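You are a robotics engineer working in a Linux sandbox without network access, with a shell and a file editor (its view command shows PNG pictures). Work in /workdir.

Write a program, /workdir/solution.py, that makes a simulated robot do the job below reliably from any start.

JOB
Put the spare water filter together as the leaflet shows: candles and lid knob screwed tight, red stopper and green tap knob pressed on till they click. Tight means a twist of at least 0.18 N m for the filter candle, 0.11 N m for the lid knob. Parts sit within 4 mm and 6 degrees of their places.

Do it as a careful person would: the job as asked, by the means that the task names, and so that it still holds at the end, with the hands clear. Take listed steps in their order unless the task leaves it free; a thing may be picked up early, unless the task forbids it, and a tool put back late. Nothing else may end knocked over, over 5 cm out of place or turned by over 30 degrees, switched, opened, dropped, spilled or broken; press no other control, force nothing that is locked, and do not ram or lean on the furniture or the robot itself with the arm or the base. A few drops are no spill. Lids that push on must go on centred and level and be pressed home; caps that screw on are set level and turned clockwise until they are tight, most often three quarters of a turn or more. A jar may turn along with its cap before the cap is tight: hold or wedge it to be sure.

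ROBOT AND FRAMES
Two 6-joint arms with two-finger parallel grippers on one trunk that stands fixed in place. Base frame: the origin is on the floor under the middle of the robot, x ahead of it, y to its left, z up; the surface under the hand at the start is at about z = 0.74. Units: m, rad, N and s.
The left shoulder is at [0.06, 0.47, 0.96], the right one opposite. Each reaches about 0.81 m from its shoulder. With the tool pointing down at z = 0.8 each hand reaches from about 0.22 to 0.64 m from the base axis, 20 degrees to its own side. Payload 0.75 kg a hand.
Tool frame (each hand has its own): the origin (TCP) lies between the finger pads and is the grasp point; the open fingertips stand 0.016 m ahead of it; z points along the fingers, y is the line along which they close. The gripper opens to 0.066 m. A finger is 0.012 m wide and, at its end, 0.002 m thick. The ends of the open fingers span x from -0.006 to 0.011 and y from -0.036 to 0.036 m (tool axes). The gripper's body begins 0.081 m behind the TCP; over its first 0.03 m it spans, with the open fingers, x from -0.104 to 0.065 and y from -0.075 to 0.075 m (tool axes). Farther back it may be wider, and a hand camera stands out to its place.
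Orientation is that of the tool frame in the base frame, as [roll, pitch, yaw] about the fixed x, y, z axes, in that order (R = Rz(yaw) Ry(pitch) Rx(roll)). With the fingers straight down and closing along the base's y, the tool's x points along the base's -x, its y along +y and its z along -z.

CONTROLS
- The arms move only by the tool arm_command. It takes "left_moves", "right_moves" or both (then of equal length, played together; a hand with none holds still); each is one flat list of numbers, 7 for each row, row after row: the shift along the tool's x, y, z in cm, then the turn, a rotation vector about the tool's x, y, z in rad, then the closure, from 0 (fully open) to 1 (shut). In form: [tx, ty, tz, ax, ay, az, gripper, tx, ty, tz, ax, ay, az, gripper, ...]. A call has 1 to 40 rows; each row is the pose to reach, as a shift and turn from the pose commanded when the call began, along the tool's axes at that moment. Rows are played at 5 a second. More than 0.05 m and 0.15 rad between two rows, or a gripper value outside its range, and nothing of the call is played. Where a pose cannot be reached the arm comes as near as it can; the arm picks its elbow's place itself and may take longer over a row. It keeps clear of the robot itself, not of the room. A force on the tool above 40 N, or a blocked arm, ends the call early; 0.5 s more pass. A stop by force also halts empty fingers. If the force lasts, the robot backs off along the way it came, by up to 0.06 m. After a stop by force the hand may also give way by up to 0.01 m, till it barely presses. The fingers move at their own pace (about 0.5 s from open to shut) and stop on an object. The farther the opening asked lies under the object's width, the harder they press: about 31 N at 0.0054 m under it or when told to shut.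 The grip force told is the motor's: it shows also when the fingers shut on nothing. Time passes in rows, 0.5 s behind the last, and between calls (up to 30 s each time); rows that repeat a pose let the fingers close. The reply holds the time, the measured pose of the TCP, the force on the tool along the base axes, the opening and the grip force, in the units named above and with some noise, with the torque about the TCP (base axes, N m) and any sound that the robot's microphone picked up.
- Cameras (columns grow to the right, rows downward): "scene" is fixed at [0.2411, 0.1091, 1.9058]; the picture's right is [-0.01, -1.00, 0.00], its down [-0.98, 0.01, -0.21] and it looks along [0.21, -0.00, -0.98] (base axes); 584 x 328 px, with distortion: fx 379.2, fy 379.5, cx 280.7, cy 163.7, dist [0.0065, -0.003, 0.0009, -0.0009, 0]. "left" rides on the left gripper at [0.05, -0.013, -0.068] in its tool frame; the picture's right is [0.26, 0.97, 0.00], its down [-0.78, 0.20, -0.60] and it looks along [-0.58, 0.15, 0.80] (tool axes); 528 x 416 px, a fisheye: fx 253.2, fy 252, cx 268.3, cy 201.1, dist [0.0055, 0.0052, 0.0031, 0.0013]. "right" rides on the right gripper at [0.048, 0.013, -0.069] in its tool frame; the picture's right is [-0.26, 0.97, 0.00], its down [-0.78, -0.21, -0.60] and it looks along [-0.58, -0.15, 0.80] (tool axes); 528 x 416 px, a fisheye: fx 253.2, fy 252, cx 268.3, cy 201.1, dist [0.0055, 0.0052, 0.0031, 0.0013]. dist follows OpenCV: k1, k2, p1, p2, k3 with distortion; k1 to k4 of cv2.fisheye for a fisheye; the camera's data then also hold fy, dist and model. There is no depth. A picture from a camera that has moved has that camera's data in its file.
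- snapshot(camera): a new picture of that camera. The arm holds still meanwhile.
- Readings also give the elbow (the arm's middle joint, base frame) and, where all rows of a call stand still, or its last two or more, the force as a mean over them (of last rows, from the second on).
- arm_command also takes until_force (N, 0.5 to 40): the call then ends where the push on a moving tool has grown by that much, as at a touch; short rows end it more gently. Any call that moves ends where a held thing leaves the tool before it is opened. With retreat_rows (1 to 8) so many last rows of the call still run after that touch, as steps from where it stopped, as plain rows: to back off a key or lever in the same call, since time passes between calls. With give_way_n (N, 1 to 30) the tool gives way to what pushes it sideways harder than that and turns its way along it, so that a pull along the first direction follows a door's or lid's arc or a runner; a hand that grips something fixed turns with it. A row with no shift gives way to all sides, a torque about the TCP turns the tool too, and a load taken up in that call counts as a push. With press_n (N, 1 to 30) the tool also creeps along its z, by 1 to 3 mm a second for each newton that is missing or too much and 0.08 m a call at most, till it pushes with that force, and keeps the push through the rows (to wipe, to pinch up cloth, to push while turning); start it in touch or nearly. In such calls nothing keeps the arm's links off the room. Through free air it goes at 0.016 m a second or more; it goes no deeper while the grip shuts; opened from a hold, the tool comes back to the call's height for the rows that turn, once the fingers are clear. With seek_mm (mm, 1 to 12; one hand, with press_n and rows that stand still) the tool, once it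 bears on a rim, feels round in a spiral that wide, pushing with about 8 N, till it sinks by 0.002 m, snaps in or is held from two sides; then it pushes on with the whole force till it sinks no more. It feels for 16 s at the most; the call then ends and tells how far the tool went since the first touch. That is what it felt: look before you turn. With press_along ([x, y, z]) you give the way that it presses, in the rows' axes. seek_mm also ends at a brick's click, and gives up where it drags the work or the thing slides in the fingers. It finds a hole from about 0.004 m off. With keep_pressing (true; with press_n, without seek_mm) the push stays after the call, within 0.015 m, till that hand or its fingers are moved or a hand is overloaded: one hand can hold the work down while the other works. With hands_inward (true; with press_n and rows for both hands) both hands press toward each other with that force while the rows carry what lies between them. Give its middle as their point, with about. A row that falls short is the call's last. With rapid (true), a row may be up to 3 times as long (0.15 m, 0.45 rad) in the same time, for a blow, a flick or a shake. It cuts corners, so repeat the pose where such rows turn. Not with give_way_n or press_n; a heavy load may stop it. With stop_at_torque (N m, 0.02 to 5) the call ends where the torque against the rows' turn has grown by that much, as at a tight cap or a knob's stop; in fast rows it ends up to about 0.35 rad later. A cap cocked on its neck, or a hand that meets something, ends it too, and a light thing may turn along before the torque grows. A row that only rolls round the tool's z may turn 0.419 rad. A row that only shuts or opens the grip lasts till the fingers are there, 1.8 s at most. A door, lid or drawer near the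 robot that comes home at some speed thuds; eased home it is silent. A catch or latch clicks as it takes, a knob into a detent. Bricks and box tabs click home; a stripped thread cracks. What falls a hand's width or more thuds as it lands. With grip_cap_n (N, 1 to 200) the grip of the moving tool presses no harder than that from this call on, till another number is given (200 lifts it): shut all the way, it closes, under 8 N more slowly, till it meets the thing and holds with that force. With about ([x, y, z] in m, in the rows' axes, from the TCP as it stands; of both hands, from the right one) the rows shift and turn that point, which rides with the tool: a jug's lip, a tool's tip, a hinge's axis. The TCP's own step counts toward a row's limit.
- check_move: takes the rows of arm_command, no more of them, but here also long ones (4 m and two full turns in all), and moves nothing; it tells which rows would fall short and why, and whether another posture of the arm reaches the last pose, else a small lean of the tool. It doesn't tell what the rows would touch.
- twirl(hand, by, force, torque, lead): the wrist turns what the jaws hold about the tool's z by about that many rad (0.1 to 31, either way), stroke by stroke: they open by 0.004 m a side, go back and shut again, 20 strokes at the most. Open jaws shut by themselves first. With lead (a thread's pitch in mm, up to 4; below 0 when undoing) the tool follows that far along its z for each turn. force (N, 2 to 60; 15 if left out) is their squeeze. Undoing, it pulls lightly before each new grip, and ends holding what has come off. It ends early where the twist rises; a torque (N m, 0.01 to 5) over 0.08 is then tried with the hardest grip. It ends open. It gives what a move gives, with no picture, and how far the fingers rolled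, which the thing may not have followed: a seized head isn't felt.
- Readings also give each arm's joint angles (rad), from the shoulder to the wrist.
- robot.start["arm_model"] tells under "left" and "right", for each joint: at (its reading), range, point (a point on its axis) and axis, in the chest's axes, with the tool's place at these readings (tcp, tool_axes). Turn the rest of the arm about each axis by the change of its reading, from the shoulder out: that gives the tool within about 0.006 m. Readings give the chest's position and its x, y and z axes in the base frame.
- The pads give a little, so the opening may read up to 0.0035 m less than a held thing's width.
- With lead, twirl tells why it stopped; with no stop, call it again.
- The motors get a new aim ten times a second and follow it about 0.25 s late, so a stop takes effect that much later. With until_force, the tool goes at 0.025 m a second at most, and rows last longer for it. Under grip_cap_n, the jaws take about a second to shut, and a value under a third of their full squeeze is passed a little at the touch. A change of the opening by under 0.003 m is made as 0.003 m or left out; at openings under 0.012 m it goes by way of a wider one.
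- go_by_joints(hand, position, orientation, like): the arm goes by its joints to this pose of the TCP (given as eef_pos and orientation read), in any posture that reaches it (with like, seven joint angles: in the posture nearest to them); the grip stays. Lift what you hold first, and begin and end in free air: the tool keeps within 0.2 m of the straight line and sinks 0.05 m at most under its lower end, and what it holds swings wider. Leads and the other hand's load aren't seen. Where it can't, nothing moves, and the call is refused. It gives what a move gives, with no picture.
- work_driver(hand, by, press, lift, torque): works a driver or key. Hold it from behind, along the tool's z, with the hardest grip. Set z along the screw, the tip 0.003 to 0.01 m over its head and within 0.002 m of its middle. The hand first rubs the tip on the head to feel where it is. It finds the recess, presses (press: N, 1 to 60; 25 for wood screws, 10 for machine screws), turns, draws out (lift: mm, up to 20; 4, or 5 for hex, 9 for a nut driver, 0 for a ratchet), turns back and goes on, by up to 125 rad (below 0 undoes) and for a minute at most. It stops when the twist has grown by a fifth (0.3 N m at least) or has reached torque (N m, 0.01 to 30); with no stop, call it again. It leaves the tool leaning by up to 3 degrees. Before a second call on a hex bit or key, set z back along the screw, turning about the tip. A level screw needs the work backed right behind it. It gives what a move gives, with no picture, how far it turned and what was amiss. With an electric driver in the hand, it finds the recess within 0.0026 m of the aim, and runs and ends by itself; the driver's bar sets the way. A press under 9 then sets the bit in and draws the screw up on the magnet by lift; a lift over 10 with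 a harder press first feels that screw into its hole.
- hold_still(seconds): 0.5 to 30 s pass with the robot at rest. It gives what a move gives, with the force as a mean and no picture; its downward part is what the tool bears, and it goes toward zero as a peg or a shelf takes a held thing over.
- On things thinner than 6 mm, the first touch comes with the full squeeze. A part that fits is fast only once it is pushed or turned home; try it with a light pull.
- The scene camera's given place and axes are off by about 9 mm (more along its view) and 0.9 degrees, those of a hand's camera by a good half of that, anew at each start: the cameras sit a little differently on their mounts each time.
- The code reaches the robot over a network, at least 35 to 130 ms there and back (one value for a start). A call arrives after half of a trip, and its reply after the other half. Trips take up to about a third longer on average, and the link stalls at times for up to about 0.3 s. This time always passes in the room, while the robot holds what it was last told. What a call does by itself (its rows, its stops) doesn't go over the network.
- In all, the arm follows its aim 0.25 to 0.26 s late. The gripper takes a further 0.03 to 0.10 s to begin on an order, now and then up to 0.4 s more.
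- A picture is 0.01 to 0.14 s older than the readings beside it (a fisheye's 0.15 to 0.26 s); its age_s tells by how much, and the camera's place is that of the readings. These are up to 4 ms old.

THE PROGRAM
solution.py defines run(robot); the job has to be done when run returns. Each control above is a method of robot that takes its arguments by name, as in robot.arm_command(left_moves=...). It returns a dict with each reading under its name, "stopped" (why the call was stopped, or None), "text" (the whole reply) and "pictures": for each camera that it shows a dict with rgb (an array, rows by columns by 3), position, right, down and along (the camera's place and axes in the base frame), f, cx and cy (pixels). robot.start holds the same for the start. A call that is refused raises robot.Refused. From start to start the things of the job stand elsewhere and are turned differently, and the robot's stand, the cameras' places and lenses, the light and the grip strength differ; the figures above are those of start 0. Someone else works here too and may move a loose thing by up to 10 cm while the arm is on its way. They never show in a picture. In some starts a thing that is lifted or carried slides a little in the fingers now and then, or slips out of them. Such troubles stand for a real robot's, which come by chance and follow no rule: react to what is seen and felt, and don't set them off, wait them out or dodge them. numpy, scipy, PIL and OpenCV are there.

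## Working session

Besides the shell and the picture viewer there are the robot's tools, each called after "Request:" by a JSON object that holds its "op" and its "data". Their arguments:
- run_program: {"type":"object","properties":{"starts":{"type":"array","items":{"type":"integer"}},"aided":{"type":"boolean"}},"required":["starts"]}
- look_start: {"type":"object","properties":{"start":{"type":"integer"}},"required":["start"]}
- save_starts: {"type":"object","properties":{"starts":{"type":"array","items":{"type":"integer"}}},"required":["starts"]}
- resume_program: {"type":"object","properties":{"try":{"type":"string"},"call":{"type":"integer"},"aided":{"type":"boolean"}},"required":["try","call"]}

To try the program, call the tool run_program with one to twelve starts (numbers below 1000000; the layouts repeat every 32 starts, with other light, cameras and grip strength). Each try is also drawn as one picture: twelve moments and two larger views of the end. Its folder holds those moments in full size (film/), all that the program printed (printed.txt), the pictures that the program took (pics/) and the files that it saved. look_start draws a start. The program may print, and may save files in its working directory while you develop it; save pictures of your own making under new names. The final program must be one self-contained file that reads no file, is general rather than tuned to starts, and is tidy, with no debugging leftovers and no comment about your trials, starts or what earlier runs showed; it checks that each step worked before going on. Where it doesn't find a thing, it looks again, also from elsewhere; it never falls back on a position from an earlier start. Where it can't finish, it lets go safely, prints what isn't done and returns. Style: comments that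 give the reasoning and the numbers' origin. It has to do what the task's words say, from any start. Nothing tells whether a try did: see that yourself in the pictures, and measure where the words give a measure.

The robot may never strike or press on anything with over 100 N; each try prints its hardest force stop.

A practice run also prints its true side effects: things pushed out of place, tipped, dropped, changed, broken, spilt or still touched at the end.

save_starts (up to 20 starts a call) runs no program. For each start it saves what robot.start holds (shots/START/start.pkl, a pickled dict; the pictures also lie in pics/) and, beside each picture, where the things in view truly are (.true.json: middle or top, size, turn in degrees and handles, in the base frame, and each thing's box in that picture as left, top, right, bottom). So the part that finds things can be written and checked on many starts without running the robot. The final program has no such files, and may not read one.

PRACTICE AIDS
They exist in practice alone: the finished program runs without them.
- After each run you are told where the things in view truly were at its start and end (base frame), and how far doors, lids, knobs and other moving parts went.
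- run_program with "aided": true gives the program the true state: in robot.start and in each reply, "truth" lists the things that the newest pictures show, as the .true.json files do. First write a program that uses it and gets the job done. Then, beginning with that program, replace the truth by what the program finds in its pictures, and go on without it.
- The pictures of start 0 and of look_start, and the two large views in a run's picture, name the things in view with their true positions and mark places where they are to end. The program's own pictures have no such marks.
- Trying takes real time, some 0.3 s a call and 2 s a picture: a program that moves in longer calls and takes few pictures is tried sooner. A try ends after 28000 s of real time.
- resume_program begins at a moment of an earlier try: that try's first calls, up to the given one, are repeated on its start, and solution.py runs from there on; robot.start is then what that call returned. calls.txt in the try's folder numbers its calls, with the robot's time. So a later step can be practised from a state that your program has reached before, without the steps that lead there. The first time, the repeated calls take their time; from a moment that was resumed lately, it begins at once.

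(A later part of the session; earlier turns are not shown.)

```bash
cd /workdir && cat src/a_geometry.py src/b_arm.py src/c_parts.py
```

```text
import re

import cv2
import numpy as np
from scipy.optimize import linear_sum_assignment
from scipy.spatial import ConvexHull
from scipy.spatial.transform import Rotation

MM = 0.001
DEG = np.pi / 180
UP = np.array([0.0, 0.0, 1.0])


class Mishap(Exception):
    """Something went otherwise than planned; the step is begun anew."""


class Trouble(Exception):
    """A step that cannot be done; the message says why."""


# ----------------------------------------------------------------------------
# Rigid motions. Poses are 4x4 matrices; leading axes hold batches of them.
# ----------------------------------------------------------------------------

def shift(x=0.0, y=0.0, z=0.0):
    place = np.stack(np.broadcast_arrays(x, y, z), -1)
    T = np.tile(np.eye(4), place.shape[:-1] + (1, 1))
    T[..., :3, 3] = place
    return T


def spin(axis, angle):
    """A turn about the axis 'x', 'y' or 'z'."""
    angle = np.asarray(angle, float)
    i, j = {"x": (1, 2), "y": (2, 0), "z": (0, 1)}[axis]
    T = np.tile(np.eye(4), angle.shape + (1, 1))
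    T[..., i, i] = T[..., j, j] = np.cos(angle)
    T[..., j, i] = np.sin(angle)
    T[..., i, j] = -np.sin(angle)
    return T


def pose(place, axes):
    T = np.eye(4)
    T[:3, :3], T[:3, 3] = axes, place
    return T


def inv(T):
    U = np.array(T, float)
    U[..., :3, :3] = np.swapaxes(T[..., :3, :3], -1, -2)
    U[..., :3, 3] = -np.einsum("...ji,...j->...i", T[..., :3, :3], T[..., :3, 3])
    return U


def apply(T, points):
    points = np.asarray(points, float)
    if points.ndim == 1:
        return T[..., :3, :3] @ points + T[..., :3, 3]
    return points @ np.swapaxes(T[..., :3, :3], -1, -2) + T[..., None, :3, 3]


def twist(x):
    """The pose for six numbers: a shift, then a rotation vector."""
    return pose(x[:3], cv2.Rodrigues(np.array(x[3:6], float))[0])


def untwist(T):
    return np.r_[T[:3, 3], Rotation.from_matrix(T[:3, :3]).as_rotvec()]


def norm(v):
    return np.linalg.norm(v, axis=-1)


def unit(v):
    return v / (norm(v)[..., None] + 1e-12)


def wrap(angle):
    return (angle + np.pi) % (2 * np.pi) - np.pi


def angle_between(a, b):
    return np.arctan2(norm(np.cross(a, b)), np.sum(a * b, -1))


def turn_onto(a, b):
    """The smallest turn that takes direction a to direction b."""
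    return twist(np.r_[0, 0, 0, unit(np.cross(a, b)) * angle_between(a, b)])


def millimetres(*rows):
    return np.array(rows, float) * MM


# ----------------------------------------------------------------------------
# The arms
# ----------------------------------------------------------------------------

# Link lengths, and the angle by which the upper arm's dog-leg sets the elbow off, as in robot.start["arm_model"].
UPPER_ARM, FOREARM, HAND, DOG_LEG = 0.3059, 0.3, 0.1997, 0.1974
SHOULDER = {"left": np.array([0.06, 0.47, 0.96]), "right": np.array([0.06, -0.47, 0.96])}
# Waist, shoulder, elbow, forearm roll, wrist pitch, wrist roll. These ranges lie inside the robot's own: they keep the
# elbow and the wrist from straightening (singular), and the hand from folding onto the forearm.
JOINT_LOW = np.array([-1.2, -1.5, 0.40, -2.2, 0.25, -2.9])
JOINT_HIGH = np.array([2.0, 1.21, 2.75, 2.2, 1.95, 2.9])
FULL_OPENING = 0.066
# The hand cameras' places in the tool frame as the robot gives them (shift, rotation vector).
GIVEN_MOUNT = {"left": twist([0.0479, -0.0127, -0.07, -0.5434, -0.4185, 1.2642]),
               "right": twist([0.0479, 0.0127, -0.07, -0.4477, -0.5825, 1.7592])}
# Half the play that friction leaves each joint when its aim is ramped to and fro (rad), without the shoulder's load.
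DEAD_BAND = np.array([2.5, -1.5, 4.0, 2.3, 3.5, 2.0]) * 1e-3
# The joints' springs (N m a rad), from the force readings as single aims are moved with the hand blocked.
STIFFNESS = np.array([70, 300, 230, 25, 72, 7])


class Link:
    """The robot and its newest readings."""

    def __init__(self, robot):
        self.robot = robot
        self.reply = robot.start
        self.sounds = []

    def call(self, control, **arguments):
        try:
            reply = getattr(self.robot, control)(**arguments)
        except self.robot.Refused as refusal:
            raise Mishap(f"{control} was refused: {refusal}") from refusal
        if "left_eef_pos" in reply:
            self.reply = reply
        self.sounds += re.findall(r"heard: (.*)", reply["text"])
        return reply


class Arm:
    """One arm, addressed in true poses.

    The joints read off by constant angles and the shoulder stands a little off its place, so the true pose of the
    tool is base * (ideal arm at reading + offsets). Both, and the camera's mount, are found by adjust().

    Rows are relative to a commanded pose that is never told. `aim` stands for it: the posture in which the joints would
    come to rest without friction or touch. It is put right after every free move, which also takes up the arm's sag.
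    """

    def __init__(self, link, side):
        self.link, self.side = link, side
        self.sign = 1 if side == "right" else -1
        self.shoulder = SHOULDER[side]
        self.offsets, self.base, self.mount = np.zeros(6), np.eye(4), GIVEN_MOUNT[side]
        self.cast = np.zeros(3)
        self.aim = self.q
        self.closure = 0.0
        self.held, self.grip_width = None, 0.0

    # Kinematics

    def chain(self, q):
        """The frames after each joint of the ideal arm; the last is the tool's."""
        q = np.asarray(q, float)
        waist = shift(*self.shoulder) @ spin("z", self.sign * q[..., 0])
        upper = waist @ spin("y", q[..., 1] + DOG_LEG)
        elbow = upper @ shift(z=UPPER_ARM) @ spin("y", q[..., 2] - DOG_LEG)
        roll = elbow @ shift(z=FOREARM) @ spin("z", self.sign * q[..., 3])
        wrist = roll @ spin("y", q[..., 4])
        return waist, upper, elbow, roll, wrist, wrist @ spin("z", self.sign * q[..., 5]) @ shift(z=HAND)

    def ideal_ik(self, T):
        """Joint angles of the ideal arm with the elbow up; NaN beyond its reach."""
        wrist = T[..., :3, 3] - HAND * T[..., :3, 2] - self.shoulder
        d = norm(wrist)
        waist = np.arctan2(wrist[..., 1], wrist[..., 0])
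        line = np.arctan2(norm(wrist[..., :2]), wrist[..., 2])
        with np.errstate(invalid="ignore"):
            upper = line - np.arccos((UPPER_ARM**2 + d * d - FOREARM**2) / (2 * UPPER_ARM * d))
            fore = line + np.arccos((FOREARM**2 + d * d - UPPER_ARM**2) / (2 * FOREARM * d))
        M = spin("y", -fore) @ spin("z", -waist) @ T
        return np.stack([self.sign * waist, upper - DOG_LEG, fore - upper + DOG_LEG,
                         self.sign * np.arctan2(M[..., 1, 2], M[..., 0, 2]),
                         np.arctan2(norm(M[..., :2, 2]), M[..., 2, 2]),
                         self.sign * np.arctan2(M[..., 2, 1], -M[..., 2, 0])], -1)

    def fk(self, q):
        return self.base @ self.chain(q + self.offsets)[-1]

    def ik(self, T):
        return self.ideal_ik(inv(self.base) @ T) - self.offsets

    def strain(self, q):
        """How awkward a posture is: 0 well inside the joints' ranges, infinite outside them."""
        room = np.minimum(q - JOINT_LOW, JOINT_HIGH - q)
        cost = (np.clip(1 - room / [0.2, 0.2, 0.3, 0.9, 0.4, 0.4], 0, 1) ** 2).sum(-1)
        return np.where((room >= 0).all(-1), cost, np.inf)

    # Readings

    def reading(self, name):
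        return self.link.reply[f"{self.side}_{name}"]

    @property
    def q(self):
        """The joint readings, taken from the pose reading, which is the less noisy of the two."""
        axes = Rotation.from_euler("xyz", self.reading("orientation")).as_matrix()
        q = self.ideal_ik(pose(self.reading("eef_pos"), axes))
        coarse = np.delete(np.array(self.reading("joint angles"), float), 2)
        return q if abs(q - coarse).max() < 0.03 else coarse

    @property
    def tool(self):
        return self.fk(self.q)

    @property
    def width(self):
        return self.reading("grip_width")

    @property
    def emptied(self):
        """Whether the fingers have closed in since they took hold."""
        return self.width < max(self.grip_width - 2.5 * MM, self.grip_width / 2)

    @property
    def load(self):
        """The upward force on the tool."""
        return self.reading("wrist_force")[2]

    @property
    def twist(self):
        """The torque with which the tool turns something clockwise about its z."""
        return -self.chain(self.q)[-1][:3, 2] @ self.reading("torque")

    # Motion

    def rows(self, aims, closures):
        """Rows for arm_command that lead through these joint aims."""
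        steps = inv(self.chain(self.aim)[-1]) @ self.chain(aims)[-1]
        turns = Rotation.from_matrix(steps[:, :3, :3]).as_rotvec()
        return np.c_[steps[:, :3, 3] * 100, turns, np.broadcast_to(closures, len(aims))].ravel().tolist()

    def play(self, aims, closures=None, free=True, **options):
        """One arm_command; `free` says that the hand bears on nothing. Returns why it was stopped, or None."""
        closures = np.atleast_1d(self.closure if closures is None else closures)
        before = self.q
        reply = self.link.call("arm_command", **{f"{self.side}_moves": self.rows(aims, closures)}, **options)
        self.closure = float(closures[-1])
        if reply["stopped"]:
            self.aim = self.q  # the robot has put the commanded pose about where the tool is
        else:
            self.aim = self.reckon_aim(before, aims) if free else aims[-1]
        return reply["stopped"]

    def nudge(self, aim, rows=3):
        """A small step in or near touch. The row is repeated, so that the force is read as a mean."""
        return self.play(np.array([aim] * rows), free=False)

    def relax(self):
        """Take the load off the joints' springs, so that nothing jumps when the fingers open."""
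        self.follow([self.q], 0.02, free=False)

    def band(self):
        """Friction lets each joint rest this far (rad) to either side of its aim; the shoulder's grows with its load."""
        reach = norm((self.chain(self.q)[3][:3, 3] - self.shoulder)[:2])
        return DEAD_BAND + [0, 0.028 * reach, 0, 0, 0, 0]

    def reckon_aim(self, rest, aims):
        """The aim after a free move from the posture `rest`: a joint that has just been driven along trails it by the
        whole of its band, any other lies within its band."""
        band, heading = self.band(), np.zeros(6)
        for aim in aims:
            pulled = np.clip(rest, aim - band, aim + band)
            heading = np.where(pulled != rest, np.sign(pulled - rest), heading)
            rest = pulled
        driven = (heading != 0) & (abs(aims[-1] - rest) > 0.9 * band)
        return self.q + np.where(driven, heading * band, np.clip(aims[-1] - self.q, -band, band))

    def follow(self, path, speed=0.04, **options):
        """Play a line through joint aims, easing in and out; speed is in m a row."""
        path = np.vstack([self.aim, path])
        fine = np.vstack([np.linspace(a, b, 24, endpoint=False) for a, b in zip(path, path[1:])] + [path[-1]])
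        T = self.chain(fine)[-1]
        cosine = (np.einsum("nij,nij->n", T[1:, :3, :3], T[:-1, :3, :3]) - 1) / 2
        effort = np.maximum(norm(np.diff(T[:, :3, 3], axis=0)) / speed,
                            np.arccos(np.clip(cosine, -1, 1)) / min(0.12, 5 * speed))
        length = np.r_[0, np.cumsum(effort + 1e-9)]
        pace = np.ones(int(np.ceil(length[-1])))
        if len(pace) > 2:
            pace = np.r_[0.3, 0.7, pace[2:], 0.7, 0.3]
        marks = np.cumsum(pace) / pace.sum() * length[-1]
        aims = np.stack([np.interp(marks, length, column) for column in fine.T], 1)
        # 20 rows of 0.12 rad keep a call's rotation vectors clear of their wrap at pi.
        for start in range(0, len(aims), 20):
            stopped = self.play(aims[start:start + 20], **options)
            if stopped:
                return stopped
        return None

    def glide(self, T, speed=0.02, **options):
        """Move the tool along a straight line to T, each joint aimed ahead by its friction."""
        start = self.tool
        step = untwist(inv(start) @ T)
        count = int(norm(step[:3]) / 0.015 + norm(step[3:]) / 0.1) + 1
        line = self.ik(np.array([start @ twist(step * (k + 1) / count) for k in range(count)]))
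        if not np.isfinite(line).all():
            raise Mishap(f"a straight move leaves the {self.side} arm's reach")
        line[:, 5] = np.unwrap(np.r_[self.q[5], line[:, 5]])[1:]
        return self.follow(self.lead(line), speed, **options)

    def lead(self, line):
        """Aims that make the joints follow this line; one that has next to no way to go is left alone."""
        heading = np.sign(np.diff(np.vstack([self.q, line]), axis=0))
        matters = abs(line - self.q) > 2e-3
        return np.where(matters, line + heading * self.band(), self.aim)

    def settle(self, T, tolerance=1.2 * MM):
        """Glide to T until the readings agree; a turn counts by what it does 0.1 m from the TCP."""
        for _ in range(4):
            miss = untwist(inv(T) @ self.tool)
            if max(norm(miss[:3]), 0.1 * norm(miss[3:])) < tolerance or self.glide(T):
                return

    def slopes(self, point):
        """How a point that rides with the tool moves with each joint."""
        q = self.q
        return (apply(self.fk(q + 1e-4 * np.eye(6)), point) - apply(self.fk(q), point)).T / 1e-4

    def wrist_aim(self, point, move):
        """Aims that shift a riding point sideways by `move` with the wrist alone, whose steps are the finest."""
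        slope = self.slopes(point)[:2, 3:]
        step = np.linalg.solve(slope.T @ slope + np.diag([1e-3, 1e-3, 0.1]), slope.T @ move[:2])
        step = np.r_[0, 0, 0, np.clip(step, -0.02, 0.02)]
        return np.where(abs(step) > 1e-3, self.q + step + np.sign(step) * self.band(), self.aim)

    def trim(self, point, goal, tolerance=0.4 * MM):
        """Bring a riding point over goal."""
        for _ in range(5):
            miss = goal - apply(self.tool, point)
            if norm(miss[:2]) < tolerance or self.play(self.wrist_aim(point, miss)[None]):
                return

    def sink(self, point, goal, step):
        """Lower a riding point by a small step. Only the shoulder goes down and the wrist keeps the point over goal,
        so that the other joints' jerks stay out of it and a blocked step does not push sideways."""
        slope = self.slopes(point)[:, 1]
        turn = -step / slope[2]
        aim = self.wrist_aim(point, goal - apply(self.tool, point) - slope * turn)
        aim[1] = max(aim[1], self.q[1] + self.band()[1]) + turn
        return self.nudge(aim)

    def spring(self, force):
        """How far the aims must lie beyond the joints for the tool to press straight down with that force."""
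        return -force * self.slopes(np.zeros(3))[2] / STIFFNESS

    def grip(self, opening):
        closure = float(np.clip(1 - opening / FULL_OPENING, 0, 1))
        if closure != self.closure:
            self.play(np.array([self.aim] * 2), closure, free=False)


# ----------------------------------------------------------------------------
# Shapes. Lengths are given in mm, measured from the parts' outlines in hand-camera pictures.
# ----------------------------------------------------------------------------

TABLE = 0.74


def circle(count):
    angles = np.linspace(0, 2 * np.pi, int(count), endpoint=False)
    return np.c_[np.cos(angles), np.sin(angles), 0 * angles]


class Solid:
    """A solid of revolution about the z axis of `at`; its (radius, height) profile runs with the material on the left."""

    CELL, BORDER = 0.5 * MM, 50 * MM

    def __init__(self, profile, colour=None, at=np.eye(4)):
        self.profile, self.colour, self.at, self.back = millimetres(*profile), colour, at, inv(at)
        self.edges = np.diff(self.profile, axis=0)
        self.normals = unit(self.edges[:, ::-1] * [1, -1])
        self.field = None

    def distance(self, points):
        """Signed distance from the surface, looked up in a table; it levels off at BORDER."""
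        if self.field is None:
            corners = (self.profile + self.BORDER) / self.CELL
            whole = np.vstack([corners, (corners * [-1, 1] + [2 * self.BORDER / self.CELL, 0])])
            inside = np.zeros(np.ceil(corners.max(0) + self.BORDER / self.CELL).astype(int)[::-1], np.uint8)
            cv2.fillPoly(inside, list(np.round(whole).astype(np.int32).reshape(2, -1, 2)), 1)
            self.field = self.CELL * (cv2.distanceTransform(1 - inside, cv2.DIST_L2, 5)
                                      - cv2.distanceTransform(inside, cv2.DIST_L2, 5))
        p = apply(self.back, points)
        cells = [np.clip((v + self.BORDER) / self.CELL + 0.5, 0, n - 1).astype(int)
                 for v, n in zip((p[:, 2], np.hypot(p[:, 0], p[:, 1])), self.field.shape)]
        return self.field[cells[0], cells[1]]

    def hides(self, points, eye):
        """Which points this solid hides from the eye: the rays are cut with each cone and disc of its surface."""
        p = apply(self.back, points)
        ray = apply(self.back, eye) - p
        length = norm(ray)[:, None]
        (px, py, pz), (dx, dy, dz) = p.T[:, :, None], (ray / length).T[:, :, None]
        (r0, z0), (dr, rise) = self.profile[:-1].T, self.edges.T
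        with np.errstate(all="ignore"):
            t = (z0 - pz) / dz
            along = (np.hypot(px + t * dx, py + t * dy) - r0) / dr
            hit = (rise == 0) & (t > MM) & (t < length) & (along > 0) & (along < 1)
            slope = dr / rise
            r = r0 + slope * (pz - z0)
            a, b = dx * dx + dy * dy - (slope * dz) ** 2, px * dx + py * dy - r * slope * dz
            root = np.sqrt(b * b - a * (px * px + py * py - r * r))
            for t in ((-b - root) / a, (-b + root) / a):
                along = (pz + t * dz - z0) / rise
                hit |= (t > MM) & (t < length) & (along > 0) & (along < 1)
        return hit.any(1)

    def skin(self, gap=4 * MM):
        rings = [start + edge * f for start, edge in zip(self.profile, self.edges)
                 for f in np.arange(0, 1, min(1, 3 * gap / norm(edge)))]
        return apply(self.at, np.vstack([circle(1 + 2 * np.pi * r / gap) * r + UP * z for r, z in rings]))

    def outline(self, eye, gap):
        """Points where the surface turns away from the eye, and the directions that lead out of the silhouette."""
        eye = apply(self.back, eye)
        points, outward = [], []
        for i, (r, z) in enumerate(self.profile[:-1]):
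            before, after = self.normals[i - 1], self.normals[i]
            if r > 0 and before[0] * after[1] - before[1] * after[0] > 0:
                e = circle(np.clip(2 * np.pi * r / gap, 16, 120))
                p = e * r + UP * z
                n0, n1 = e * before[0] + UP * before[1], e * after[0] + UP * after[1]
                turns = (n0 * (eye - p)).sum(1) * (n1 * (eye - p)).sum(1) < 0
                points.append(p[turns])
                outward.append(across(e[:, [1, 0, 2]] * [-1, 1, 0], eye - p, n0 + n1)[turns])
            cosine = (r - after[1] * (eye[2] - z) / max(after[0], 1e-9)) / (norm(eye[:2]) + 1e-9)
            if after[0] > 0.1 and abs(cosine) < 1:
                count = max(1, int(norm(self.edges[i]) / gap))
                line = self.profile[i] + (np.arange(count)[:, None] + 0.5) / count * self.edges[i]
                for angle in np.arctan2(eye[1], eye[0]) + np.arccos(cosine) * np.array([1, -1]):
                    e = np.array([np.cos(angle), np.sin(angle), 0])
                    points.append(line[:, :1] * e + line[:, 1:] * UP)
                    outward.append(np.tile(e * after[0] + UP * after[1], (count, 1)))
        points, outward = apply(self.at, np.vstack(points)), np.vstack(outward) @ self.at[:3, :3].T
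        return points, outward


class Ring:
    """A circle on a surface where a colour ends. `facing` is the surface's normal and `outward` leads out of the colour,
    both as (radial, axial)."""

    def __init__(self, radius, height, facing, outward, colour, at=np.eye(4)):
        self.radius, self.height, self.colour, self.at = radius * MM, height * MM, colour, at
        self.facing, self.outward = facing, outward

    def outline(self, eye, gap):
        e = circle(np.clip(2 * np.pi * self.radius / gap, 16, 120))
        p = e * self.radius + UP * self.height
        sight = unit(apply(inv(self.at), eye) - p)
        seen = ((e * self.facing[0] + UP * self.facing[1]) * sight).sum(1) > 0.25
        outward = across(e[:, [1, 0, 2]] * [-1, 1, 0], sight, e * self.outward[0] + UP * self.outward[1])
        return apply(self.at, p[seen]), outward[seen] @ self.at[:3, :3].T


def across(tangent, sight, side):
    """The direction across an edge as the eye sees it, toward the given side."""
    n = unit(np.cross(tangent, sight))
    return n * np.sign((n * side).sum(1))[:, None]


class Block:
    """A box between two corners."""

    def __init__(self, low, high, colour=None, at=np.eye(4)):
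        (self.low, self.high), self.colour, self.at, self.back = millimetres(low, high), colour, at, inv(at)

    def distance(self, points):
        p = apply(self.back, points)
        out = np.maximum(self.low - p, p - self.high)
        return norm(np.maximum(out, 0)) + np.minimum(out.max(1), 0)

    def hides(self, points, eye):
        p = apply(self.back, points)
        with np.errstate(all="ignore"):
            t = (np.array([self.low, self.high])[:, None] - p) / (apply(self.back, eye) - p)
        return np.maximum(t.min(0).max(1), 0.01) < np.minimum(t.max(0).min(1), 1)

    def skin(self, gap=8 * MM):
        axes = [np.linspace(a, b, int((b - a) / gap) + 2) for a, b in zip(self.low, self.high)]
        p = np.stack(np.meshgrid(*axes), -1).reshape(-1, 3)
        return apply(self.at, p[((p == self.low) | (p == self.high)).sum(1) >= 2])

    def outline(self, eye, gap):
        """The border of the -y face: that of a thin sheet seen from its front."""
        (x0, y, z0), (x1, _, z1) = self.low, self.high
        corners = apply(self.at, [(x0, y, z0), (x1, y, z0), (x1, y, z1), (x0, y, z1)])
        sides = np.repeat(np.roll(corners, -1, 0) - corners, 20, 0)
        points = np.repeat(corners, 20, 0) + sides * np.tile(np.linspace(0.05, 0.95, 20), 4)[:, None]
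        return points, across(sides, eye - points, points - corners.mean(0))


def cylinder(radius, low, high, colour=None, at=np.eye(4)):
    return Solid([(0, low), (radius, low), (radius, high), (0, high)], colour, at)


class Kind:
    """A sort of thing: the solids it takes up, the marks by which it is seen (its solids, if none are given), the keys,
    marks which show how a round thing is turned, and other marks for when it is in the hand."""

    def __init__(self, name, solids, marks=None, keys=(), lifted=None):
        self.name, self.solids, self.marks, self.keys, self.lifted = name, solids, marks or solids, list(keys), lifted
        self.skin = np.vstack([solid.skin() for solid in solids])
        self.low, self.high = self.skin.min(0), self.skin.max(0)
        self.middle = (self.low + self.high) / 2
        self.reach = norm(self.skin - self.middle).max()
        self.radius, self.height = self.high[0], self.high[2]
        self.rests = [np.eye(4)]


class Thing:
    """A thing of the job. T is its pose in the base frame, or in the tool frame while an arm holds it. It moves with
    its carrier, the thing on which it sits. There it may be fitted (as the leaflet wants it), and fast (screwed or
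    snapped on) too."""

    def __init__(self, kind, T):
        self.kind, self.marks = kind, kind.marks
        self.carrier, self.offset = None, T
        self.arm = self.hold = None
        self.fitted = self.fast = self.pivots = False
        self.rested, self.turned = [], 0.0

    @property
    def T(self):
        return self.offset if self.carrier is None else self.carrier.T @ self.offset

    @T.setter
    def T(self, T):
        self.offset = T if self.carrier is None else inv(self.carrier.T) @ T

    def put(self, T, carrier=None, arm=None):
        self.carrier, self.arm = carrier, arm
        self.T = T

    @property
    def name(self):
        return self.kind.name

    @property
    def middle(self):
        return apply(self.T, self.kind.middle)

    @property
    def lies(self):
        return self.T[2, 2] < 0.9

    @property
    def root(self):
        return self if self.carrier is None else self.carrier.root

    def distance(self, points):
        p = apply(inv(self.T), points)
        return np.min([solid.distance(p) for solid in self.kind.solids], 0)


def lying(height, droop=0.0):
    """On its side, the axis along x; `height` is that of the thing's origin, `droop` the tilt of its top."""
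    return shift(z=height * MM) @ spin("y", np.pi / 2 + droop)


# Each thing's origin is on its axis at its lowest point as built in; z is up. The crock's tap points along -y, and
# the leaflet has the chamber's candle sockets on the tap's side and the stopper's hole opposite.
PEG = shift(0, -0.1205, 0.056)
STOPPER_HOLE = shift(0, 0.036)
SOCKETS = [shift(x, -0.012) for x in (-0.030, 0.030)]
HOLDER_HOLES = [shift(x, 0, 0.016) for x in (-0.062, 0.0023, 0.0623)]
SIDEWAYS, UPWARD = (1, 0), (0, 1)

TAP = [cylinder(8, 78, 112, "white", shift(z=0.040) @ spin("x", np.pi / 2)),
       Solid([(0, -40), (5, -40), (10, -24), (10, -2), (4, -2), (4, 7), (0, 7)], "white", PEG)]
CROCK_SHELL = Solid([(0, 0), (74, 0), (78, 5), (78, 120), (72, 120), (72, 22), (5, 22), (5, 35), (0, 35)])
CROCK = Kind("crock", [CROCK_SHELL] + TAP, [Solid([(0, 2), (74.4, 2), (77.8, 5.3), (78, 119.5), (0, 119.5)], "cream")], TAP)
CHAMBER = Kind("upper chamber",
               [Solid([(0, 0), (62, 0), (62, 10), (75, 11), (76, 95), (72, 95), (72, 14), (59, 13), (59, 4), (0, 4)])],
               [Solid([(0, 0), (62, 0), (62, 10), (75, 11.7), (76, 95), (0, 95)], "sky")],
               [Ring(9.5, 6.5, UPWARD, SIDEWAYS, "brass", socket) for socket in SOCKETS])
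LID_BODY = Solid([(0, 0), (68, 0), (68, 8), (77, 8), (77, 10.3), (11.2, 18), (11.2, 34), (0, 34)], "sky")
LID = Kind("lid", [LID_BODY, cylinder(3, 34, 44)], [LID_BODY])
COLLAR = Kind("collar", [Solid([(66.2, 0), (71, 0), (71, 8), (80.8, 8), (80.5, 19.7), (66.2, 19.7), (66.2, 0)], "blue")])
CARTRIDGE = Kind("cartridge", [Solid([(0, 0), (21.8, 0), (21.8, 74), (20, 76), (0, 76)], "white")])
SEAL = Kind("seal", [Solid([(9.7, 0), (18.2, 0), (18.2, 10), (9.7, 10), (9.7, 0)], "black")])
TAP_KNOB = Kind("tap knob", [Solid([(0, 0), (11.8, 0), (11.3, 19), (0, 19)], "green")])
# The lid knob's side mirrors the table and merges with its own shadow there, so it is found by its top.
LID_KNOB_BODY = Solid([(0, 0), (15.7, 0), (15.7, 19.5), (10, 21.3), (0, 22)], "gloss")
LID_KNOB = Kind("lid knob", [LID_KNOB_BODY], [Ring(15.7, 19.5, UPWARD, SIDEWAYS, "grey")], lifted=[LID_KNOB_BODY])
STOPPER = Kind("stopper", [Solid([(0, 0), (4.5, 0), (4.5, 6), (11, 6), (11, 10), (7, 10), (7, 41), (0, 41)], "red")])
CANDLE_FOOT = [(0, 0), (4, 0), (4, 8), (18, 8), (18, 18)]
CANDLE_STONE = [(17.3, 18), (17.3, 72), (16.4, 76), (14.3, 79.2), (11, 81.4), (7, 82), (0, 82)]
CANDLE = Kind("candle", [Solid(CANDLE_FOOT + CANDLE_STONE)],
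              [Solid([(0, 18)] + CANDLE_STONE, "stone"), Solid(CANDLE_FOOT + [(0, 18)], "blue")])
HOLDER = Kind("holder", [Block((-90, -28, 0), (90, 28, 16))],
              [Ring(5.5, 0, UPWARD, SIDEWAYS, "hole", hole) for hole in HOLDER_HOLES])
LEAFLET_SHEET = Block((-210, 0, 0), (210, 4, 297), "white", shift(y=-0.0965) @ spin("x", -27 * DEG))
LEAFLET = Kind("leaflet", [LEAFLET_SHEET, Block((-210, -20, 0), (210, 96, 140))], [LEAFLET_SHEET])
STOPPER.rests = [lying(12.2, 7.4 * DEG)]
CANDLE.rests = [lying(18.5, 1.5 * DEG)]
STOPPER.stud, CANDLE.stud = 6 * MM, 8.5 * MM

# A finger's cross-sections in the tool frame: z, then x from and to, then y from and to beyond half the opening.
FINGER = millimetres((15.1, -0.8, 9.4, -0.1, 0), (5.2, -4.7, 12, 1.1, 3.5), (-14.9, -10.7, 15.5, 2.4, 13.4),
                     (-38.6, -19.1, 20.6, 4.7, 22.5), (-46.8, -21.9, 28.1, 5.4, 23.7), (-53.4, -24.3, 28.7, 6.1, 24.3),
                     (-63, -20, 22, 7, 26), (-81, -20, 20, 7, 27))


def finger_corners(opening, steps):
    """The four long edges of both fingers, as an array of finger, section, corner, xyz."""
    marks = np.arange(0, len(FINGER) - 1 + 1e-9, 1 / steps)
    z, x0, x1, y0, y1 = (np.interp(marks, np.arange(len(FINGER)), column) for column in FINGER.T)
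    return np.array([np.stack([np.c_[x, side * (y + opening / 2), z]
                               for x, y in ((x0, y0), (x1, y0), (x1, y1), (x0, y1))], 1) for side in (1, -1)])
```

```bash
cd /workdir && cat src/d_vision.py
```

```text
# ----------------------------------------------------------------------------
# Seeing. A thing is found by its colour, then its model's outline is fitted to the edges in the pictures.
# ----------------------------------------------------------------------------

def over(value, level, width):
    return np.clip(0.5 + 0.5 * (value - level) / width, 0, 1)


def every(*tests):
    return np.minimum.reduce(tests)


# Colours in u = log(red/green), v = log(blue/green) and l = mean log brightness, which shading leaves much alone.
# Each camera's cast is taken out by bringing the table's wood to WOOD.
WOOD = np.array([0.17, -0.31, 4.62])
COLOURS = {
    "sky": lambda u, v, l: every(over(v, 0.0, 0.06), over(-u, 0.08, 0.05), over(-v, -0.45, 0.08), over(l, 3.9, 0.2)),
    "blue": lambda u, v, l: every(over(v, 0.25, 0.2), over(v - u, 0.6, 0.2)),
    "wood": lambda u, v, l: every(over(u - v, 0.36, 0.06), over(-u, -0.32, 0.05), over(l, 3.6, 0.2)),
    "cream": lambda u, v, l: every(over(v - u, -0.34, 0.07), over(u - v, 0.06, 0.07), over(l, 3.7, 0.2)),
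    "white": lambda u, v, l: every(over(v - u, -0.25, 0.1), over(l, 4.1, 0.2), over(u, -0.12, 0.05)),
    "stone": lambda u, v, l: every(over(v - u, -0.25, 0.1), over(l, 3.7, 0.2), over(u, -0.16, 0.05)),
    "black": lambda u, v, l: every(over(-l, -4.15, 0.2), over(v, -0.26, 0.08), over(-v, -0.3, 0.08), over(-u, -0.4, 0.1)),
    "grey": lambda u, v, l: every(over(u, -0.13, 0.05), COLOURS["finger"](u, v, l - 0.1)),
    "gloss": lambda u, v, l: np.maximum(every(over(-l, -3.95, 0.2), over(-v, -0.3, 0.08), over(-u, -0.4, 0.1), over(u, -0.25, 0.06)),
                                        COLOURS["grey"](u, v, l)),
    "hole": lambda u, v, l: every(over(-l, -4.2, 0.3), over(-v, -0.1, 0.1)),
    "finger": lambda u, v, l: every(over(-l, -4.6, 0.2), over(v, -0.16, 0.08), over(u, -0.2, 0.06), over(-v, -0.25, 0.08)),
    "red": lambda u, v, l: over(u + v / 2, 0.38, 0.15),
    "brass": lambda u, v, l: over(-v, 0.3, 0.15),
    "green": lambda u, v, l: every(over(-u, 0.15, 0.2), over(-v, 0.2, 0.1)),
}


def sample(image, pixels):
    """An image's values at these pixels. Images are kept as bytes or words to save memory, and read as 0 to 1."""
    flat = np.ascontiguousarray(pixels.reshape(-1, pixels.shape[-2], 2), np.float32)
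    values = cv2.remap(image, flat, None, cv2.INTER_LINEAR, borderMode=cv2.BORDER_REPLICATE)
    return values.reshape(pixels.shape[:-1] + image.shape[2:]) / np.float32(np.iinfo(image.dtype).max)


def log_colour(rgb):
    """The logarithm of colours from 0 to 1, in grey levels; the 6 levels added keep the grain in the dark down."""
    return np.log(255 * rgb + 6)


class View:
    """A hand camera's picture, with the posture in which it was taken."""

    def __init__(self, arm, picture):
        self.arm, self.lens, self.opening = arm, picture, arm.width
        u, _, vt = np.linalg.svd(np.stack([picture["right"], picture["down"], picture["along"]], 1))
        self.q = arm.ideal_ik(pose(picture["position"], u @ vt) @ inv(GIVEN_MOUNT[arm.side]))
        self.rgb = cv2.GaussianBlur(picture["rgb"] * np.uint16(257), (0, 0), 0.7)
        u, v, l = self.tones(np.zeros(3))
        wood = (u - v > 0.35) & (l > 3.8) & (u > 0.05) & (u < 0.35)
        if wood.sum() > 15000:
            arm.cast = np.array([np.median(channel[wood]) for channel in (u, v, l)]) - WOOD
        self.cast = arm.cast
        self.likeness = {}
        self.nudge = np.eye(4)
        self.mask_fingers()

    @property
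    def camera(self):
        return self.nudge @ self.arm.fk(self.q) @ self.arm.mount

    def seen_from(self, thing):
        """A thing's pose in the camera's frame."""
        return inv(self.arm.mount if thing.arm is self.arm else self.camera) @ thing.T

    def tones(self, cast):
        red, green, blue = cv2.split(log_colour(self.rgb / np.float32(65535)))
        return [tone - np.float32(c) for tone, c in zip((red - green, blue - green, (red + green + blue) / 3), cast)]

    def like(self, colour):
        if colour not in self.likeness:
            self.likeness[colour] = (255 * COLOURS[colour](*self.tones(self.cast))).astype(np.uint8)
        return self.likeness[colour]

    def project(self, points):
        """Camera frame to pixels, by OpenCV's fisheye model."""
        lens, k = self.lens, self.lens["dist"]
        r = np.hypot(points[..., 0], points[..., 1]) + 1e-12
        t = np.minimum(np.arctan2(r, points[..., 2]), 1.5)
        s = t * t
        scale = t * (1 + s * (k[0] + s * (k[1] + s * (k[2] + s * k[3])))) / r
        return np.stack([lens["f"] * scale * points[..., 0] + lens["cx"],
                         lens["fy"] * scale * points[..., 1] + lens["cy"]], -1)

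    def mask_fingers(self):
        """Masks: `fingers`, `lit` for the inside of the lens's circle, and `usable` for what is lit and clear of the fingers."""
        mask = np.zeros(self.rgb.shape[:2], np.uint8)
        corners = finger_corners(self.opening, 2)
        rings = np.stack([corners, (corners + np.roll(corners, -1, 2)) / 2], 3).reshape(2, -1, 8, 3)
        for finger in np.round(16 * self.project(apply(inv(self.arm.mount), rings))).astype(np.int32):
            for a, b in zip(finger, finger[1:]):
                for k in range(8):
                    cv2.fillConvexPoly(mask, cv2.convexHull(np.array([a[k], a[k - 1], b[k], b[k - 1]])), 255, 8, 4)
        self.lit = cv2.circle(0 * mask, (round(self.lens["cx"]), round(self.lens["cy"])), 267, 255, -1)
        self.lit[:4] = self.lit[-4:] = self.lit[:, :4] = self.lit[:, -4:] = 0
        self.fingers = mask
        self.usable = self.lit & ~cv2.dilate(mask, np.ones((7, 7), np.uint8))

    def open_ground(self, world):
        """`usable` without what the tall things cover."""
        mask = self.usable.copy()
        for thing in world:
            if thing.kind in (CROCK, CHAMBER) and thing.arm is None:
                points = apply(self.seen_from(thing), thing.kind.solids[0].skin(15 * MM))
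                if points[:, 2].min() > 0:
                    cv2.fillConvexPoly(mask, cv2.convexHull(self.project(points).astype(np.int32)), 0)
        return mask

    def outline(self, thing, others):
        """The visible stretches of a thing's marks, and of the parts that are fast on it: (colour, points, outward
        directions) in the camera's frame."""
        T = self.seen_from(thing)
        middle = apply(T, thing.kind.middle)
        size = np.arcsin(min(1, thing.kind.reach / norm(middle)))
        if angle_between(middle, UP) > 1.05 + size:
            return []
        covers = [(inv(T), thing.kind)]
        for other in others:
            if other is not thing and other.arm in (None, self.arm):
                U = self.seen_from(other)
                there = apply(U, other.kind.middle)
                if (norm(there) - other.kind.reach < norm(middle) + thing.kind.reach
                        and angle_between(there, middle) < size + np.arcsin(min(1, other.kind.reach / norm(there)))):
                    covers.append((inv(U), other.kind))
        stretches = [stretch for part in others if part.fast and part.carrier is thing for stretch in self.outline(part, others)]
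        for mark in thing.arm and thing.kind.lifted or thing.marks:
            points, outward = mark.outline(inv(T)[:3, 3], max(1.5 * MM, 0.018 * norm(middle)))
            points, outward = apply(T, points), outward @ T[:3, :3].T
            clear = points + 0.8 * MM * (outward - unit(points))
            seen = np.ones(len(points), bool)
            for back, kind in covers:
                for solid in kind.solids:
                    seen[seen] = ~solid.hides(apply(back, clear[seen]), back[:3, 3])
            if seen.sum() > 2:
                stretches.append((mark.colour, points[seen], outward[seen]))
        return stretches

    def finger_outline(self):
        """The same for the fingers' own edges, which show where the camera sits on the hand."""
        corners = apply(inv(self.arm.mount), finger_corners(self.opening, 4)[:, :21])
        points = ((corners[:, 1:] + corners[:, :-1]) / 2).reshape(-1, 3)
        normal = unit(np.cross(np.diff(corners, axis=1).reshape(-1, 3), points))
        ahead, behind = (sample(self.fingers, self.project(points + s * normal * norm(points)[:, None]))
                         for s in (0.01, -0.01))
        rim = abs(ahead - behind) > 0.9
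        return [("finger", points[rim], (normal * np.sign(behind - ahead)[:, None])[rim])]

    def edges(self, colour, points, outward, reach):
        """Search across the outline, `reach` pixels either way, for where the colour ends.

        Returns how far out (pixels) the edge lies, how a point's shift changes that, and which points are in sight and
        which of those have an edge."""
        pixels = self.project(points)
        slopes = np.stack([(self.project(points + 1e-6 * e) - pixels) / 1e-6 for e in np.eye(3)], 2)
        along = np.einsum("nij,nj->ni", slopes, np.cross(unit(points), outward))
        normal = unit(along[:, ::-1] * [1, -1])
        normal *= np.sign(np.einsum("ni,nij,nj->n", normal, slopes, outward))[:, None]
        steps = np.arange(-reach - 4, reach + 4.01, 0.5)
        line = pixels[:, None] + steps[:, None] * normal[:, None]
        total = np.cumsum(np.c_[np.zeros(len(line)), sample(self.like(colour), line)], 1)
        j = np.arange(8, len(steps) - 8)
        drop = (total[:, j] - total[:, j - 6] - total[:, j + 7] + total[:, j + 1]) / 6
        if reach < 6:
            # Stains, shade and odd backgrounds defeat the colour test, so close by any sharp change counts for half.
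            log = log_colour(sample(self.rgb, line))
            drop = np.maximum(drop, 0) + 0.5 * np.minimum(norm(log[:, j - 3] - log[:, j + 3]) / 0.5, 1)
        best = np.argmax(drop * (1 - 0.3 * (steps[j] / reach) ** 2), 1)
        rows = np.arange(len(line))
        # The colour test says which edge it is; the steepest change of the raw colour says where exactly.
        profile = sample(self.rgb, line[rows[:, None], j[best][:, None] + np.arange(-8, 9)])
        shade = np.einsum("nkc,nc->nk", profile, profile[:, 2:5].mean(1) - profile[:, 12:15].mean(1))
        slope = np.maximum(shade[:, 2:-4] - shade[:, 4:-2], 0)
        slope = np.maximum(slope - 0.5 * slope.max(1, keepdims=True), 0)
        offset = steps[j[best]] + 0.5 * (slope @ np.arange(-5, 6)) / (slope.sum(1) + 1e-11)
        usable = self.lit if colour == "finger" else self.usable
        in_sight = sample(usable, pixels) > 0.99
        found = in_sight & (drop[rows, best] > 0.4) & (sample(usable, pixels + offset[:, None] * normal) > 0.99)
        return offset, np.einsum("ni,nij->nj", normal, slopes), in_sight, found

    def equations(self, stretches, reach):
        """Weighted normal equations for a small motion (in the camera's frame) that takes an outline to its edges."""
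        H, g, counts = np.zeros((6, 6)), np.zeros(6), np.zeros(2)
        for colour, points, outward in stretches:
            offset, slope, in_sight, found = self.edges(colour, points, outward, reach)
            J = np.c_[slope, np.cross(points, slope)]
            # Neighbouring edge points err alike (facets, shading), so each counts as good to 1.2 pixels only.
            scale = max(0.8, reach / 4)
            weight = found / (1 + (offset / scale) ** 2) / (1.5 * scale) ** 2
            H += J.T @ (J * weight[:, None])
            g += J.T @ (weight * offset)
            counts += in_sight.sum(), (found & (abs(offset) < 2)).sum()
        return H, g, counts


def carry(T):
    """The 6x6 matrix that takes a small motion from the frame T into the frame in which T is given."""
    R, p = T[:3, :3], T[:3, 3]
    return np.block([[R, np.cross(p, R.T).T], [np.zeros((3, 3)), R]])


# How far things may lie from where they are expected (standard deviations of shift and turn).
ON_TABLE = np.array([0.03, 0.03, 0.3 * MM, 0.002, 0.002, 0.5])
# How far an arm's joint offsets, base and camera mount lie from the ideal (the task's figures for readings and
# cameras), and how far a single posture lies from what these explain.
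ARM_SPREAD = np.r_[0.015, 0.015, 0.015, 0.05, 0.05, 0.05, millimetres(9, 3, 3), [0.005] * 3, millimetres(3, 3, 5.5),
                   [0.006] * 3]
POSTURE_SPREAD = np.r_[[0.3 * MM] * 3, [0.0012] * 3]


def adjust(views, spreads, world, reaches, arms=()):
    """Least squares for the poses of the things in `spreads`, and for the calibration of `arms`, over all views.

    `spreads` maps each thing to its freedom: along and about the axes of the base frame (of the tool, if it is held),
    at its middle. Returns for each thing how many outline points are in sight and how many of them lie on an edge."""
    things = list(spreads)
    prior = np.concatenate([spreads[t] for t in things] + [POSTURE_SPREAD] * len(views) + [ARM_SPREAD] * len(arms))
    slot = {item: slice(6 * k, 6 * k + 6) for k, item in enumerate(things + list(views))}
    slot.update({arm: slice(6 * len(slot) + 18 * k, 6 * len(slot) + 18 * k + 18) for k, arm in enumerate(arms)})
    x = np.zeros(len(prior))
    for arm in arms:
        x[slot[arm]] = np.r_[arm.offsets, untwist(shift(*-arm.shoulder) @ arm.base @ shift(*arm.shoulder)),
                             untwist(inv(GIVEN_MOUNT[arm.side]) @ arm.mount)]
    first = {thing: (thing.T, shift(*thing.middle)) for thing in things}
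    for view in views:
        view.nudge = np.eye(4)
    for reach in reaches:
        H, g = np.diag(prior ** -2.0), -x / prior**2
        counts = {thing: np.zeros(2) for thing in things}
        for view in views:
            arm, camera = view.arm, view.camera
            # How the parameters move what the camera sees: by its mount (all), and by the arm (what isn't in the hand).
            by_mount, by_arm = np.zeros((2, 6, len(x)))
            by_arm[:, slot[view]] = -carry(inv(camera) @ shift(*camera[:3, 3]))
            if arm in arms:
                joints = zip(arm.chain(view.q + arm.offsets), (5, 4, 4, 5, 4, 5), (arm.sign, 1, 1, arm.sign, 1, arm.sign))
                turns = np.array([sign * carry(inv(camera) @ arm.base @ T)[:, axis] for T, axis, sign in joints]).T
                by_arm[:, slot[arm]][:, :12] = -np.c_[turns, carry(inv(camera) @ shift(*arm.shoulder))]
                by_mount[:, slot[arm]][:, 12:] = -np.eye(6)
                h, b, _ = view.equations(view.finger_outline(), reach)
                share = 2 / len(views)  # the fingers look the same in every view
                H += share * by_mount.T @ h @ by_mount
                g += share * by_mount.T @ b
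            for thing in things:
                h, b, count = view.equations(view.outline(thing, world), reach)
                if count[0]:
                    A = by_mount + (by_arm if thing.arm is None else 0)
                    A[:, slot[thing]] = carry(inv(camera if thing.arm is None else arm.mount) @ shift(*thing.middle))
                    H += A.T @ h @ A
                    g += A.T @ b
                    counts[thing] += count
        x += np.linalg.solve(H, g)
        for thing, (T, centre) in first.items():
            thing.T = centre @ twist(x[slot[thing]]) @ inv(centre) @ T
        for arm in arms:
            values = x[slot[arm]]
            arm.offsets = values[:6].copy()
            arm.base = shift(*arm.shoulder) @ twist(values[6:12]) @ shift(*-arm.shoulder)
            arm.mount = GIVEN_MOUNT[arm.side] @ twist(values[12:])
        for view in views:
            centre = shift(*(view.arm.fk(view.q) @ view.arm.mount)[:3, 3])
            view.nudge = centre @ twist(x[slot[view]]) @ inv(centre)
            if arms:
                view.mask_fingers()
    return counts


def match(views, thing, world, span=0.0, step=MM):
    """Shift a thing over the table to where its colour best fills its outline and ends there. Returns that score, which
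    is about 0.7 for a thing in plain sight and 0 for none, and notes on the thing how many outline points are in sight."""
    line = np.arange(-round(span / step), round(span / step) + 1) * step
    shifts = np.stack(np.meshgrid(line, line, [0]), -1).reshape(-1, 3)
    total, weight = np.zeros((2, len(shifts)))
    for view in views:
        moves = shifts @ view.camera[:3, :3]
        for colour, points, outward in view.outline(thing, world):
            # Samples on both sides of the outline, out to a step or to 3 pixels.
            depth = np.array([-1, -0.5, 0.5, 1])[:, None, None] * max(step, 0.012 * norm(points[0]))
            pixels = view.project(points + depth * outward + moves[:, None, None])
            like, usable = sample(view.like(colour), pixels), sample(view.usable, pixels).min(1)
            inside, outside = like[:, :2].mean(1), like[:, 2:].mean(1)
            total += (usable * (inside - np.minimum(outside, inside + 0.3))).sum(1)
            weight += usable.sum(1)
    scores = total / (weight + 10 + 0.1 * weight.max())
    thing.T, thing.in_sight = shift(*shifts[scores.argmax()]) @ thing.T, weight[scores.argmax()]
    return scores.max()


def support(views, thing, world):
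    """The share of a thing's visible outline that lies on edges: 0.6 to 1 in the right pose even in deep shade, and
    about 0.3 when 4 mm off."""
    in_sight, on_edge = sum(view.equations(view.outline(thing, world), 3)[2] for view in views)
    return on_edge / max(in_sight, 1)


SEEN = 0.18  # the least evidence that shows a thing to be there


def evidence(views, thing, world):
    """How surely the views show a thing where it is believed to be: mostly by colour, but in shade by its edges too."""
    return match(views, thing, world) + 0.3 * (support(views, thing, world) - 0.5)


def find_turn(views, thing, world):
    """Turn a round thing till its keys lie on their colour. A white tap over a grey floor shows little by colour, so
    the present turn is tried too, and the turn is kept that puts most of the keys' outline on edges."""
    kind, scores, tries = thing.kind, [], []
    turns, thing.marks = thing.T @ spin("z", np.arange(0, 360, 6) * DEG), kind.keys
    for thing.T in turns:
        scores.append(match(views, thing, world, step=2.5 * MM) * thing.in_sight)
    summits = [k for k in np.argsort(scores)[::-1] if scores[k] >= max(scores[k - 1], scores[(k + 1) % len(scores)])]
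    for thing.T in turns[summits[:3] + [0]]:
        thing.marks = kind.marks + kind.keys
        adjust(views, {thing: ON_TABLE}, world, (8, 5, 3, 2))
        thing.marks = kind.keys
        in_sight, on_edge = sum(view.equations(view.outline(thing, world), 2)[2] for view in views)
        tries.append((on_edge + (match(views, thing, world) - 0.5) * in_sight, thing.T))
    thing.T, thing.marks = max(tries, key=lambda pair: pair[0])[1], kind.marks + kind.keys


# The ground within the arms' reach, at the table's height, in cells of 4 mm.
CELL = 4 * MM
CELLS = np.stack(np.meshgrid(np.arange(0.1, 0.95, CELL), np.arange(-0.8, 0.8, CELL), [TABLE], indexing="ij"), -1)[:, :, 0]


def colour_map(views, colour, height, world=()):
    """For each cell, how much of the colour the views show at that height over it; near views count more."""
    total, weight = np.zeros((2,) + CELLS.shape[:2], np.float32)
    for view in views:
        points = apply(inv(view.camera), CELLS + height * UP)
        pixels = view.project(points)
        w = sample(view.open_ground(world), pixels) * (0.25 / norm(points)) ** 2
        total += w * sample(view.like(colour), pixels)
        weight += w
    return total / (weight + 0.1)


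def table_top(views):
    """For each cell, how far it lies inside the table's edge: that of the hull of the largest stretch of wood."""
    wood = cv2.morphologyEx((colour_map(views, "wood", 0) > 0.5).astype(np.uint8), cv2.MORPH_OPEN, np.ones((3, 3)))
    outlines = cv2.findContours(wood, cv2.RETR_EXTERNAL, cv2.CHAIN_APPROX_SIMPLE)[0]
    if not outlines:
        raise Trouble("the table is not to be seen")
    top = cv2.fillConvexPoly(0 * wood, cv2.convexHull(max(outlines, key=cv2.contourArea)), 1)
    return CELL * cv2.distanceTransform(np.pad(top, 1), cv2.DIST_L2, 5)[1:-1, 1:-1]


def blobs(values, radius):
    """A map that is high where a patch about that wide stands out from its surroundings."""
    size = radius / CELL
    return cv2.GaussianBlur(values, (0, 0), size / 2) - 0.7 * cv2.GaussianBlur(values, (0, 0), 2 * size)


def peaks(values, apart, count):
    """The cells with the highest values, at least `apart` from each other."""
    values, found = values.copy(), []
    while len(found) < count and values.max() > 0.03:
        found.append(CELLS[np.unravel_index(values.argmax(), values.shape)])
        values[norm(CELLS - found[-1]) < apart] = 0
    return found


def nearest(views, place, count=8):
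    """The views that have a place in sight from closest by."""
    def distance(view):
        point = apply(inv(view.camera), place)
        return norm(point) * (3 - 2 * sample(view.usable, view.project(point[None]))[0])
    return sorted(views, key=distance)[:count]


def search(views, kind, world, allowed, count=5, fit=True):
    """The likeliest places on the allowed cells for a thing of this kind, as (score, thing), the best first."""
    found = []
    for rest in kind.rests:
        middle = apply(rest, kind.middle * UP)
        height, radius = (kind.height, 6 * MM) if kind is HOLDER else (middle[2], min(kind.radius, 0.1))
        cells = (CELLS + max(height, 8 * MM) * UP).reshape(-1, 3)
        free = np.all([allowed.ravel()] + [other.distance(cells) > MM for other in world if other.arm is None], 0)
        values = blobs(colour_map(views, kind.marks[0].colour, height, world), radius) * free.reshape(allowed.shape)
        yaws = np.arange(0, 360, 30) * DEG if rest[2, 2] < 0.9 else [0]
        if kind is LEAFLET:
            yaws = np.arange(-130, -49, 10) * DEG
        if kind is HOLDER:
            values, turned = holes_in_line(values)
        for cell in peaks(values, 1.5 * radius, count):
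            if kind is HOLDER:
                yaws = turned.flat[norm(CELLS - cell).argmin()] + np.array([0, np.pi])
            close = nearest(views, cell)
            tries = [Thing(kind, shift(*cell) @ spin("z", yaw) @ shift(*-middle[:2]) @ rest) for yaw in yaws]
            scores = [match(close, thing, world, radius, radius / 5) for thing in tries]
            for k in np.argsort(scores)[::-1][:3]:
                if fit:
                    adjust(close, {tries[k]: ON_TABLE}, world, (12, 12, 6, 3) if kind.reach > 0.07 else (5, 4, 3))
                    scores[k] = evidence(close, tries[k], world)
                # What would cut into a known thing is likely just an edge or the shadow of that thing.
                skin = apply(tries[k].T, kind.skin)
                cuts = fit and any(other.distance(skin).min() < -1.4 * MM for other in world if other.arm is None)
                found.append((scores[k] / (1 + cuts), tries[k]))
    return sorted(found, key=lambda pair: -pair[0])


def holes_in_line(values):
    """From a map of dark spots: for each cell, how well it is the middle one of the holder's three, and along what."""
    values = np.maximum(values, 0)
    wide = cv2.dilate(values, np.ones((3, 3)))
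    yaws = np.arange(0, 180, 3) * DEG
    steps = np.round(np.c_[np.cos(yaws), np.sin(yaws)] * HOLDER_HOLES[2][0, 3] / CELL).astype(int)
    fits = np.array([np.cbrt(values * np.roll(wide, step, (0, 1)) * np.roll(wide, -step, (0, 1))) for step in steps])
    return fits.max(0), yaws[fits.argmax(0)]


def share_out(views, kinds, world, allowed, fit=True):
    """Find one thing for each entry of `kinds` and add it to the world. Where kinds look alike, the places are dealt
    out among them so that they fit best as a whole. Returns the kinds that were not found."""
    found = [pair for kind in dict.fromkeys(kinds) for pair in search(views, kind, world, allowed, fit=fit)]
    places = {}  # under a place's best candidate, the best of each kind there
    for score, thing in sorted(found, key=lambda pair: -pair[0]):
        if score > (SEEN if fit else 0.15) and not any(overlap(thing, other) for other in world):
            first = next((other for other in places if overlap(thing, other)), thing)
            places.setdefault(first, {}).setdefault(thing.kind, (score, thing))
    offers = [[place.get(kind, (0, None)) for place in places.values()] for kind in kinds]
    missing = list(kinds)
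    for row, column in zip(*linear_sum_assignment([[score for score, _ in row] for row in offers], maximize=True)):
        if offers[row][column][1]:
            world.append(offers[row][column][1])
            missing.remove(kinds[row])
    return missing


def overlap(thing, other):
    """Whether two things that look alike are so close that they can only be one and the same."""
    alike = any({thing.kind, other.kind} <= group for group in ({SEAL, LID_KNOB}, {CANDLE, CARTRIDGE}, {COLLAR, LID, CHAMBER}))
    return alike and other.arm is None and norm(thing.middle - other.middle) < thing.kind.radius + 5 * MM


def first_sight(views, arms):
    """Calibrate the arms and find all things in the survey's views. Returns the things, the kinds that are missing,
    and the table's map."""
    world, missing = [], []
    # The three big blue parts are plain to see even through uncalibrated arms, so they come first.
    table = table_top(views)
    for kinds in ([COLLAR, LID], [CHAMBER]):
        missing += share_out(views, kinds, world, table > 10 * MM, fit=False)
        adjust(views, dict.fromkeys(world, ON_TABLE), world, (30, 30, 20, 20, 12, 8, 5, 3), arms)
    table = table_top(views)
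    missing += share_out(views, [CROCK, LEAFLET], world, table > 10 * MM)
    for crock in [thing for thing in world if thing.kind is CROCK]:
        find_turn(nearest(views, crock.middle), crock, world)
    for kinds in ([CANDLE, CANDLE, CARTRIDGE, TAP_KNOB, STOPPER], [SEAL, SEAL, LID_KNOB], [HOLDER]):
        missing += share_out(views, kinds, world, table > 10 * MM)
    adjust(views, {thing: ON_TABLE for thing in world if thing.kind is not LEAFLET}, world, (4, 3, 2), arms)
    return world, missing, table
```

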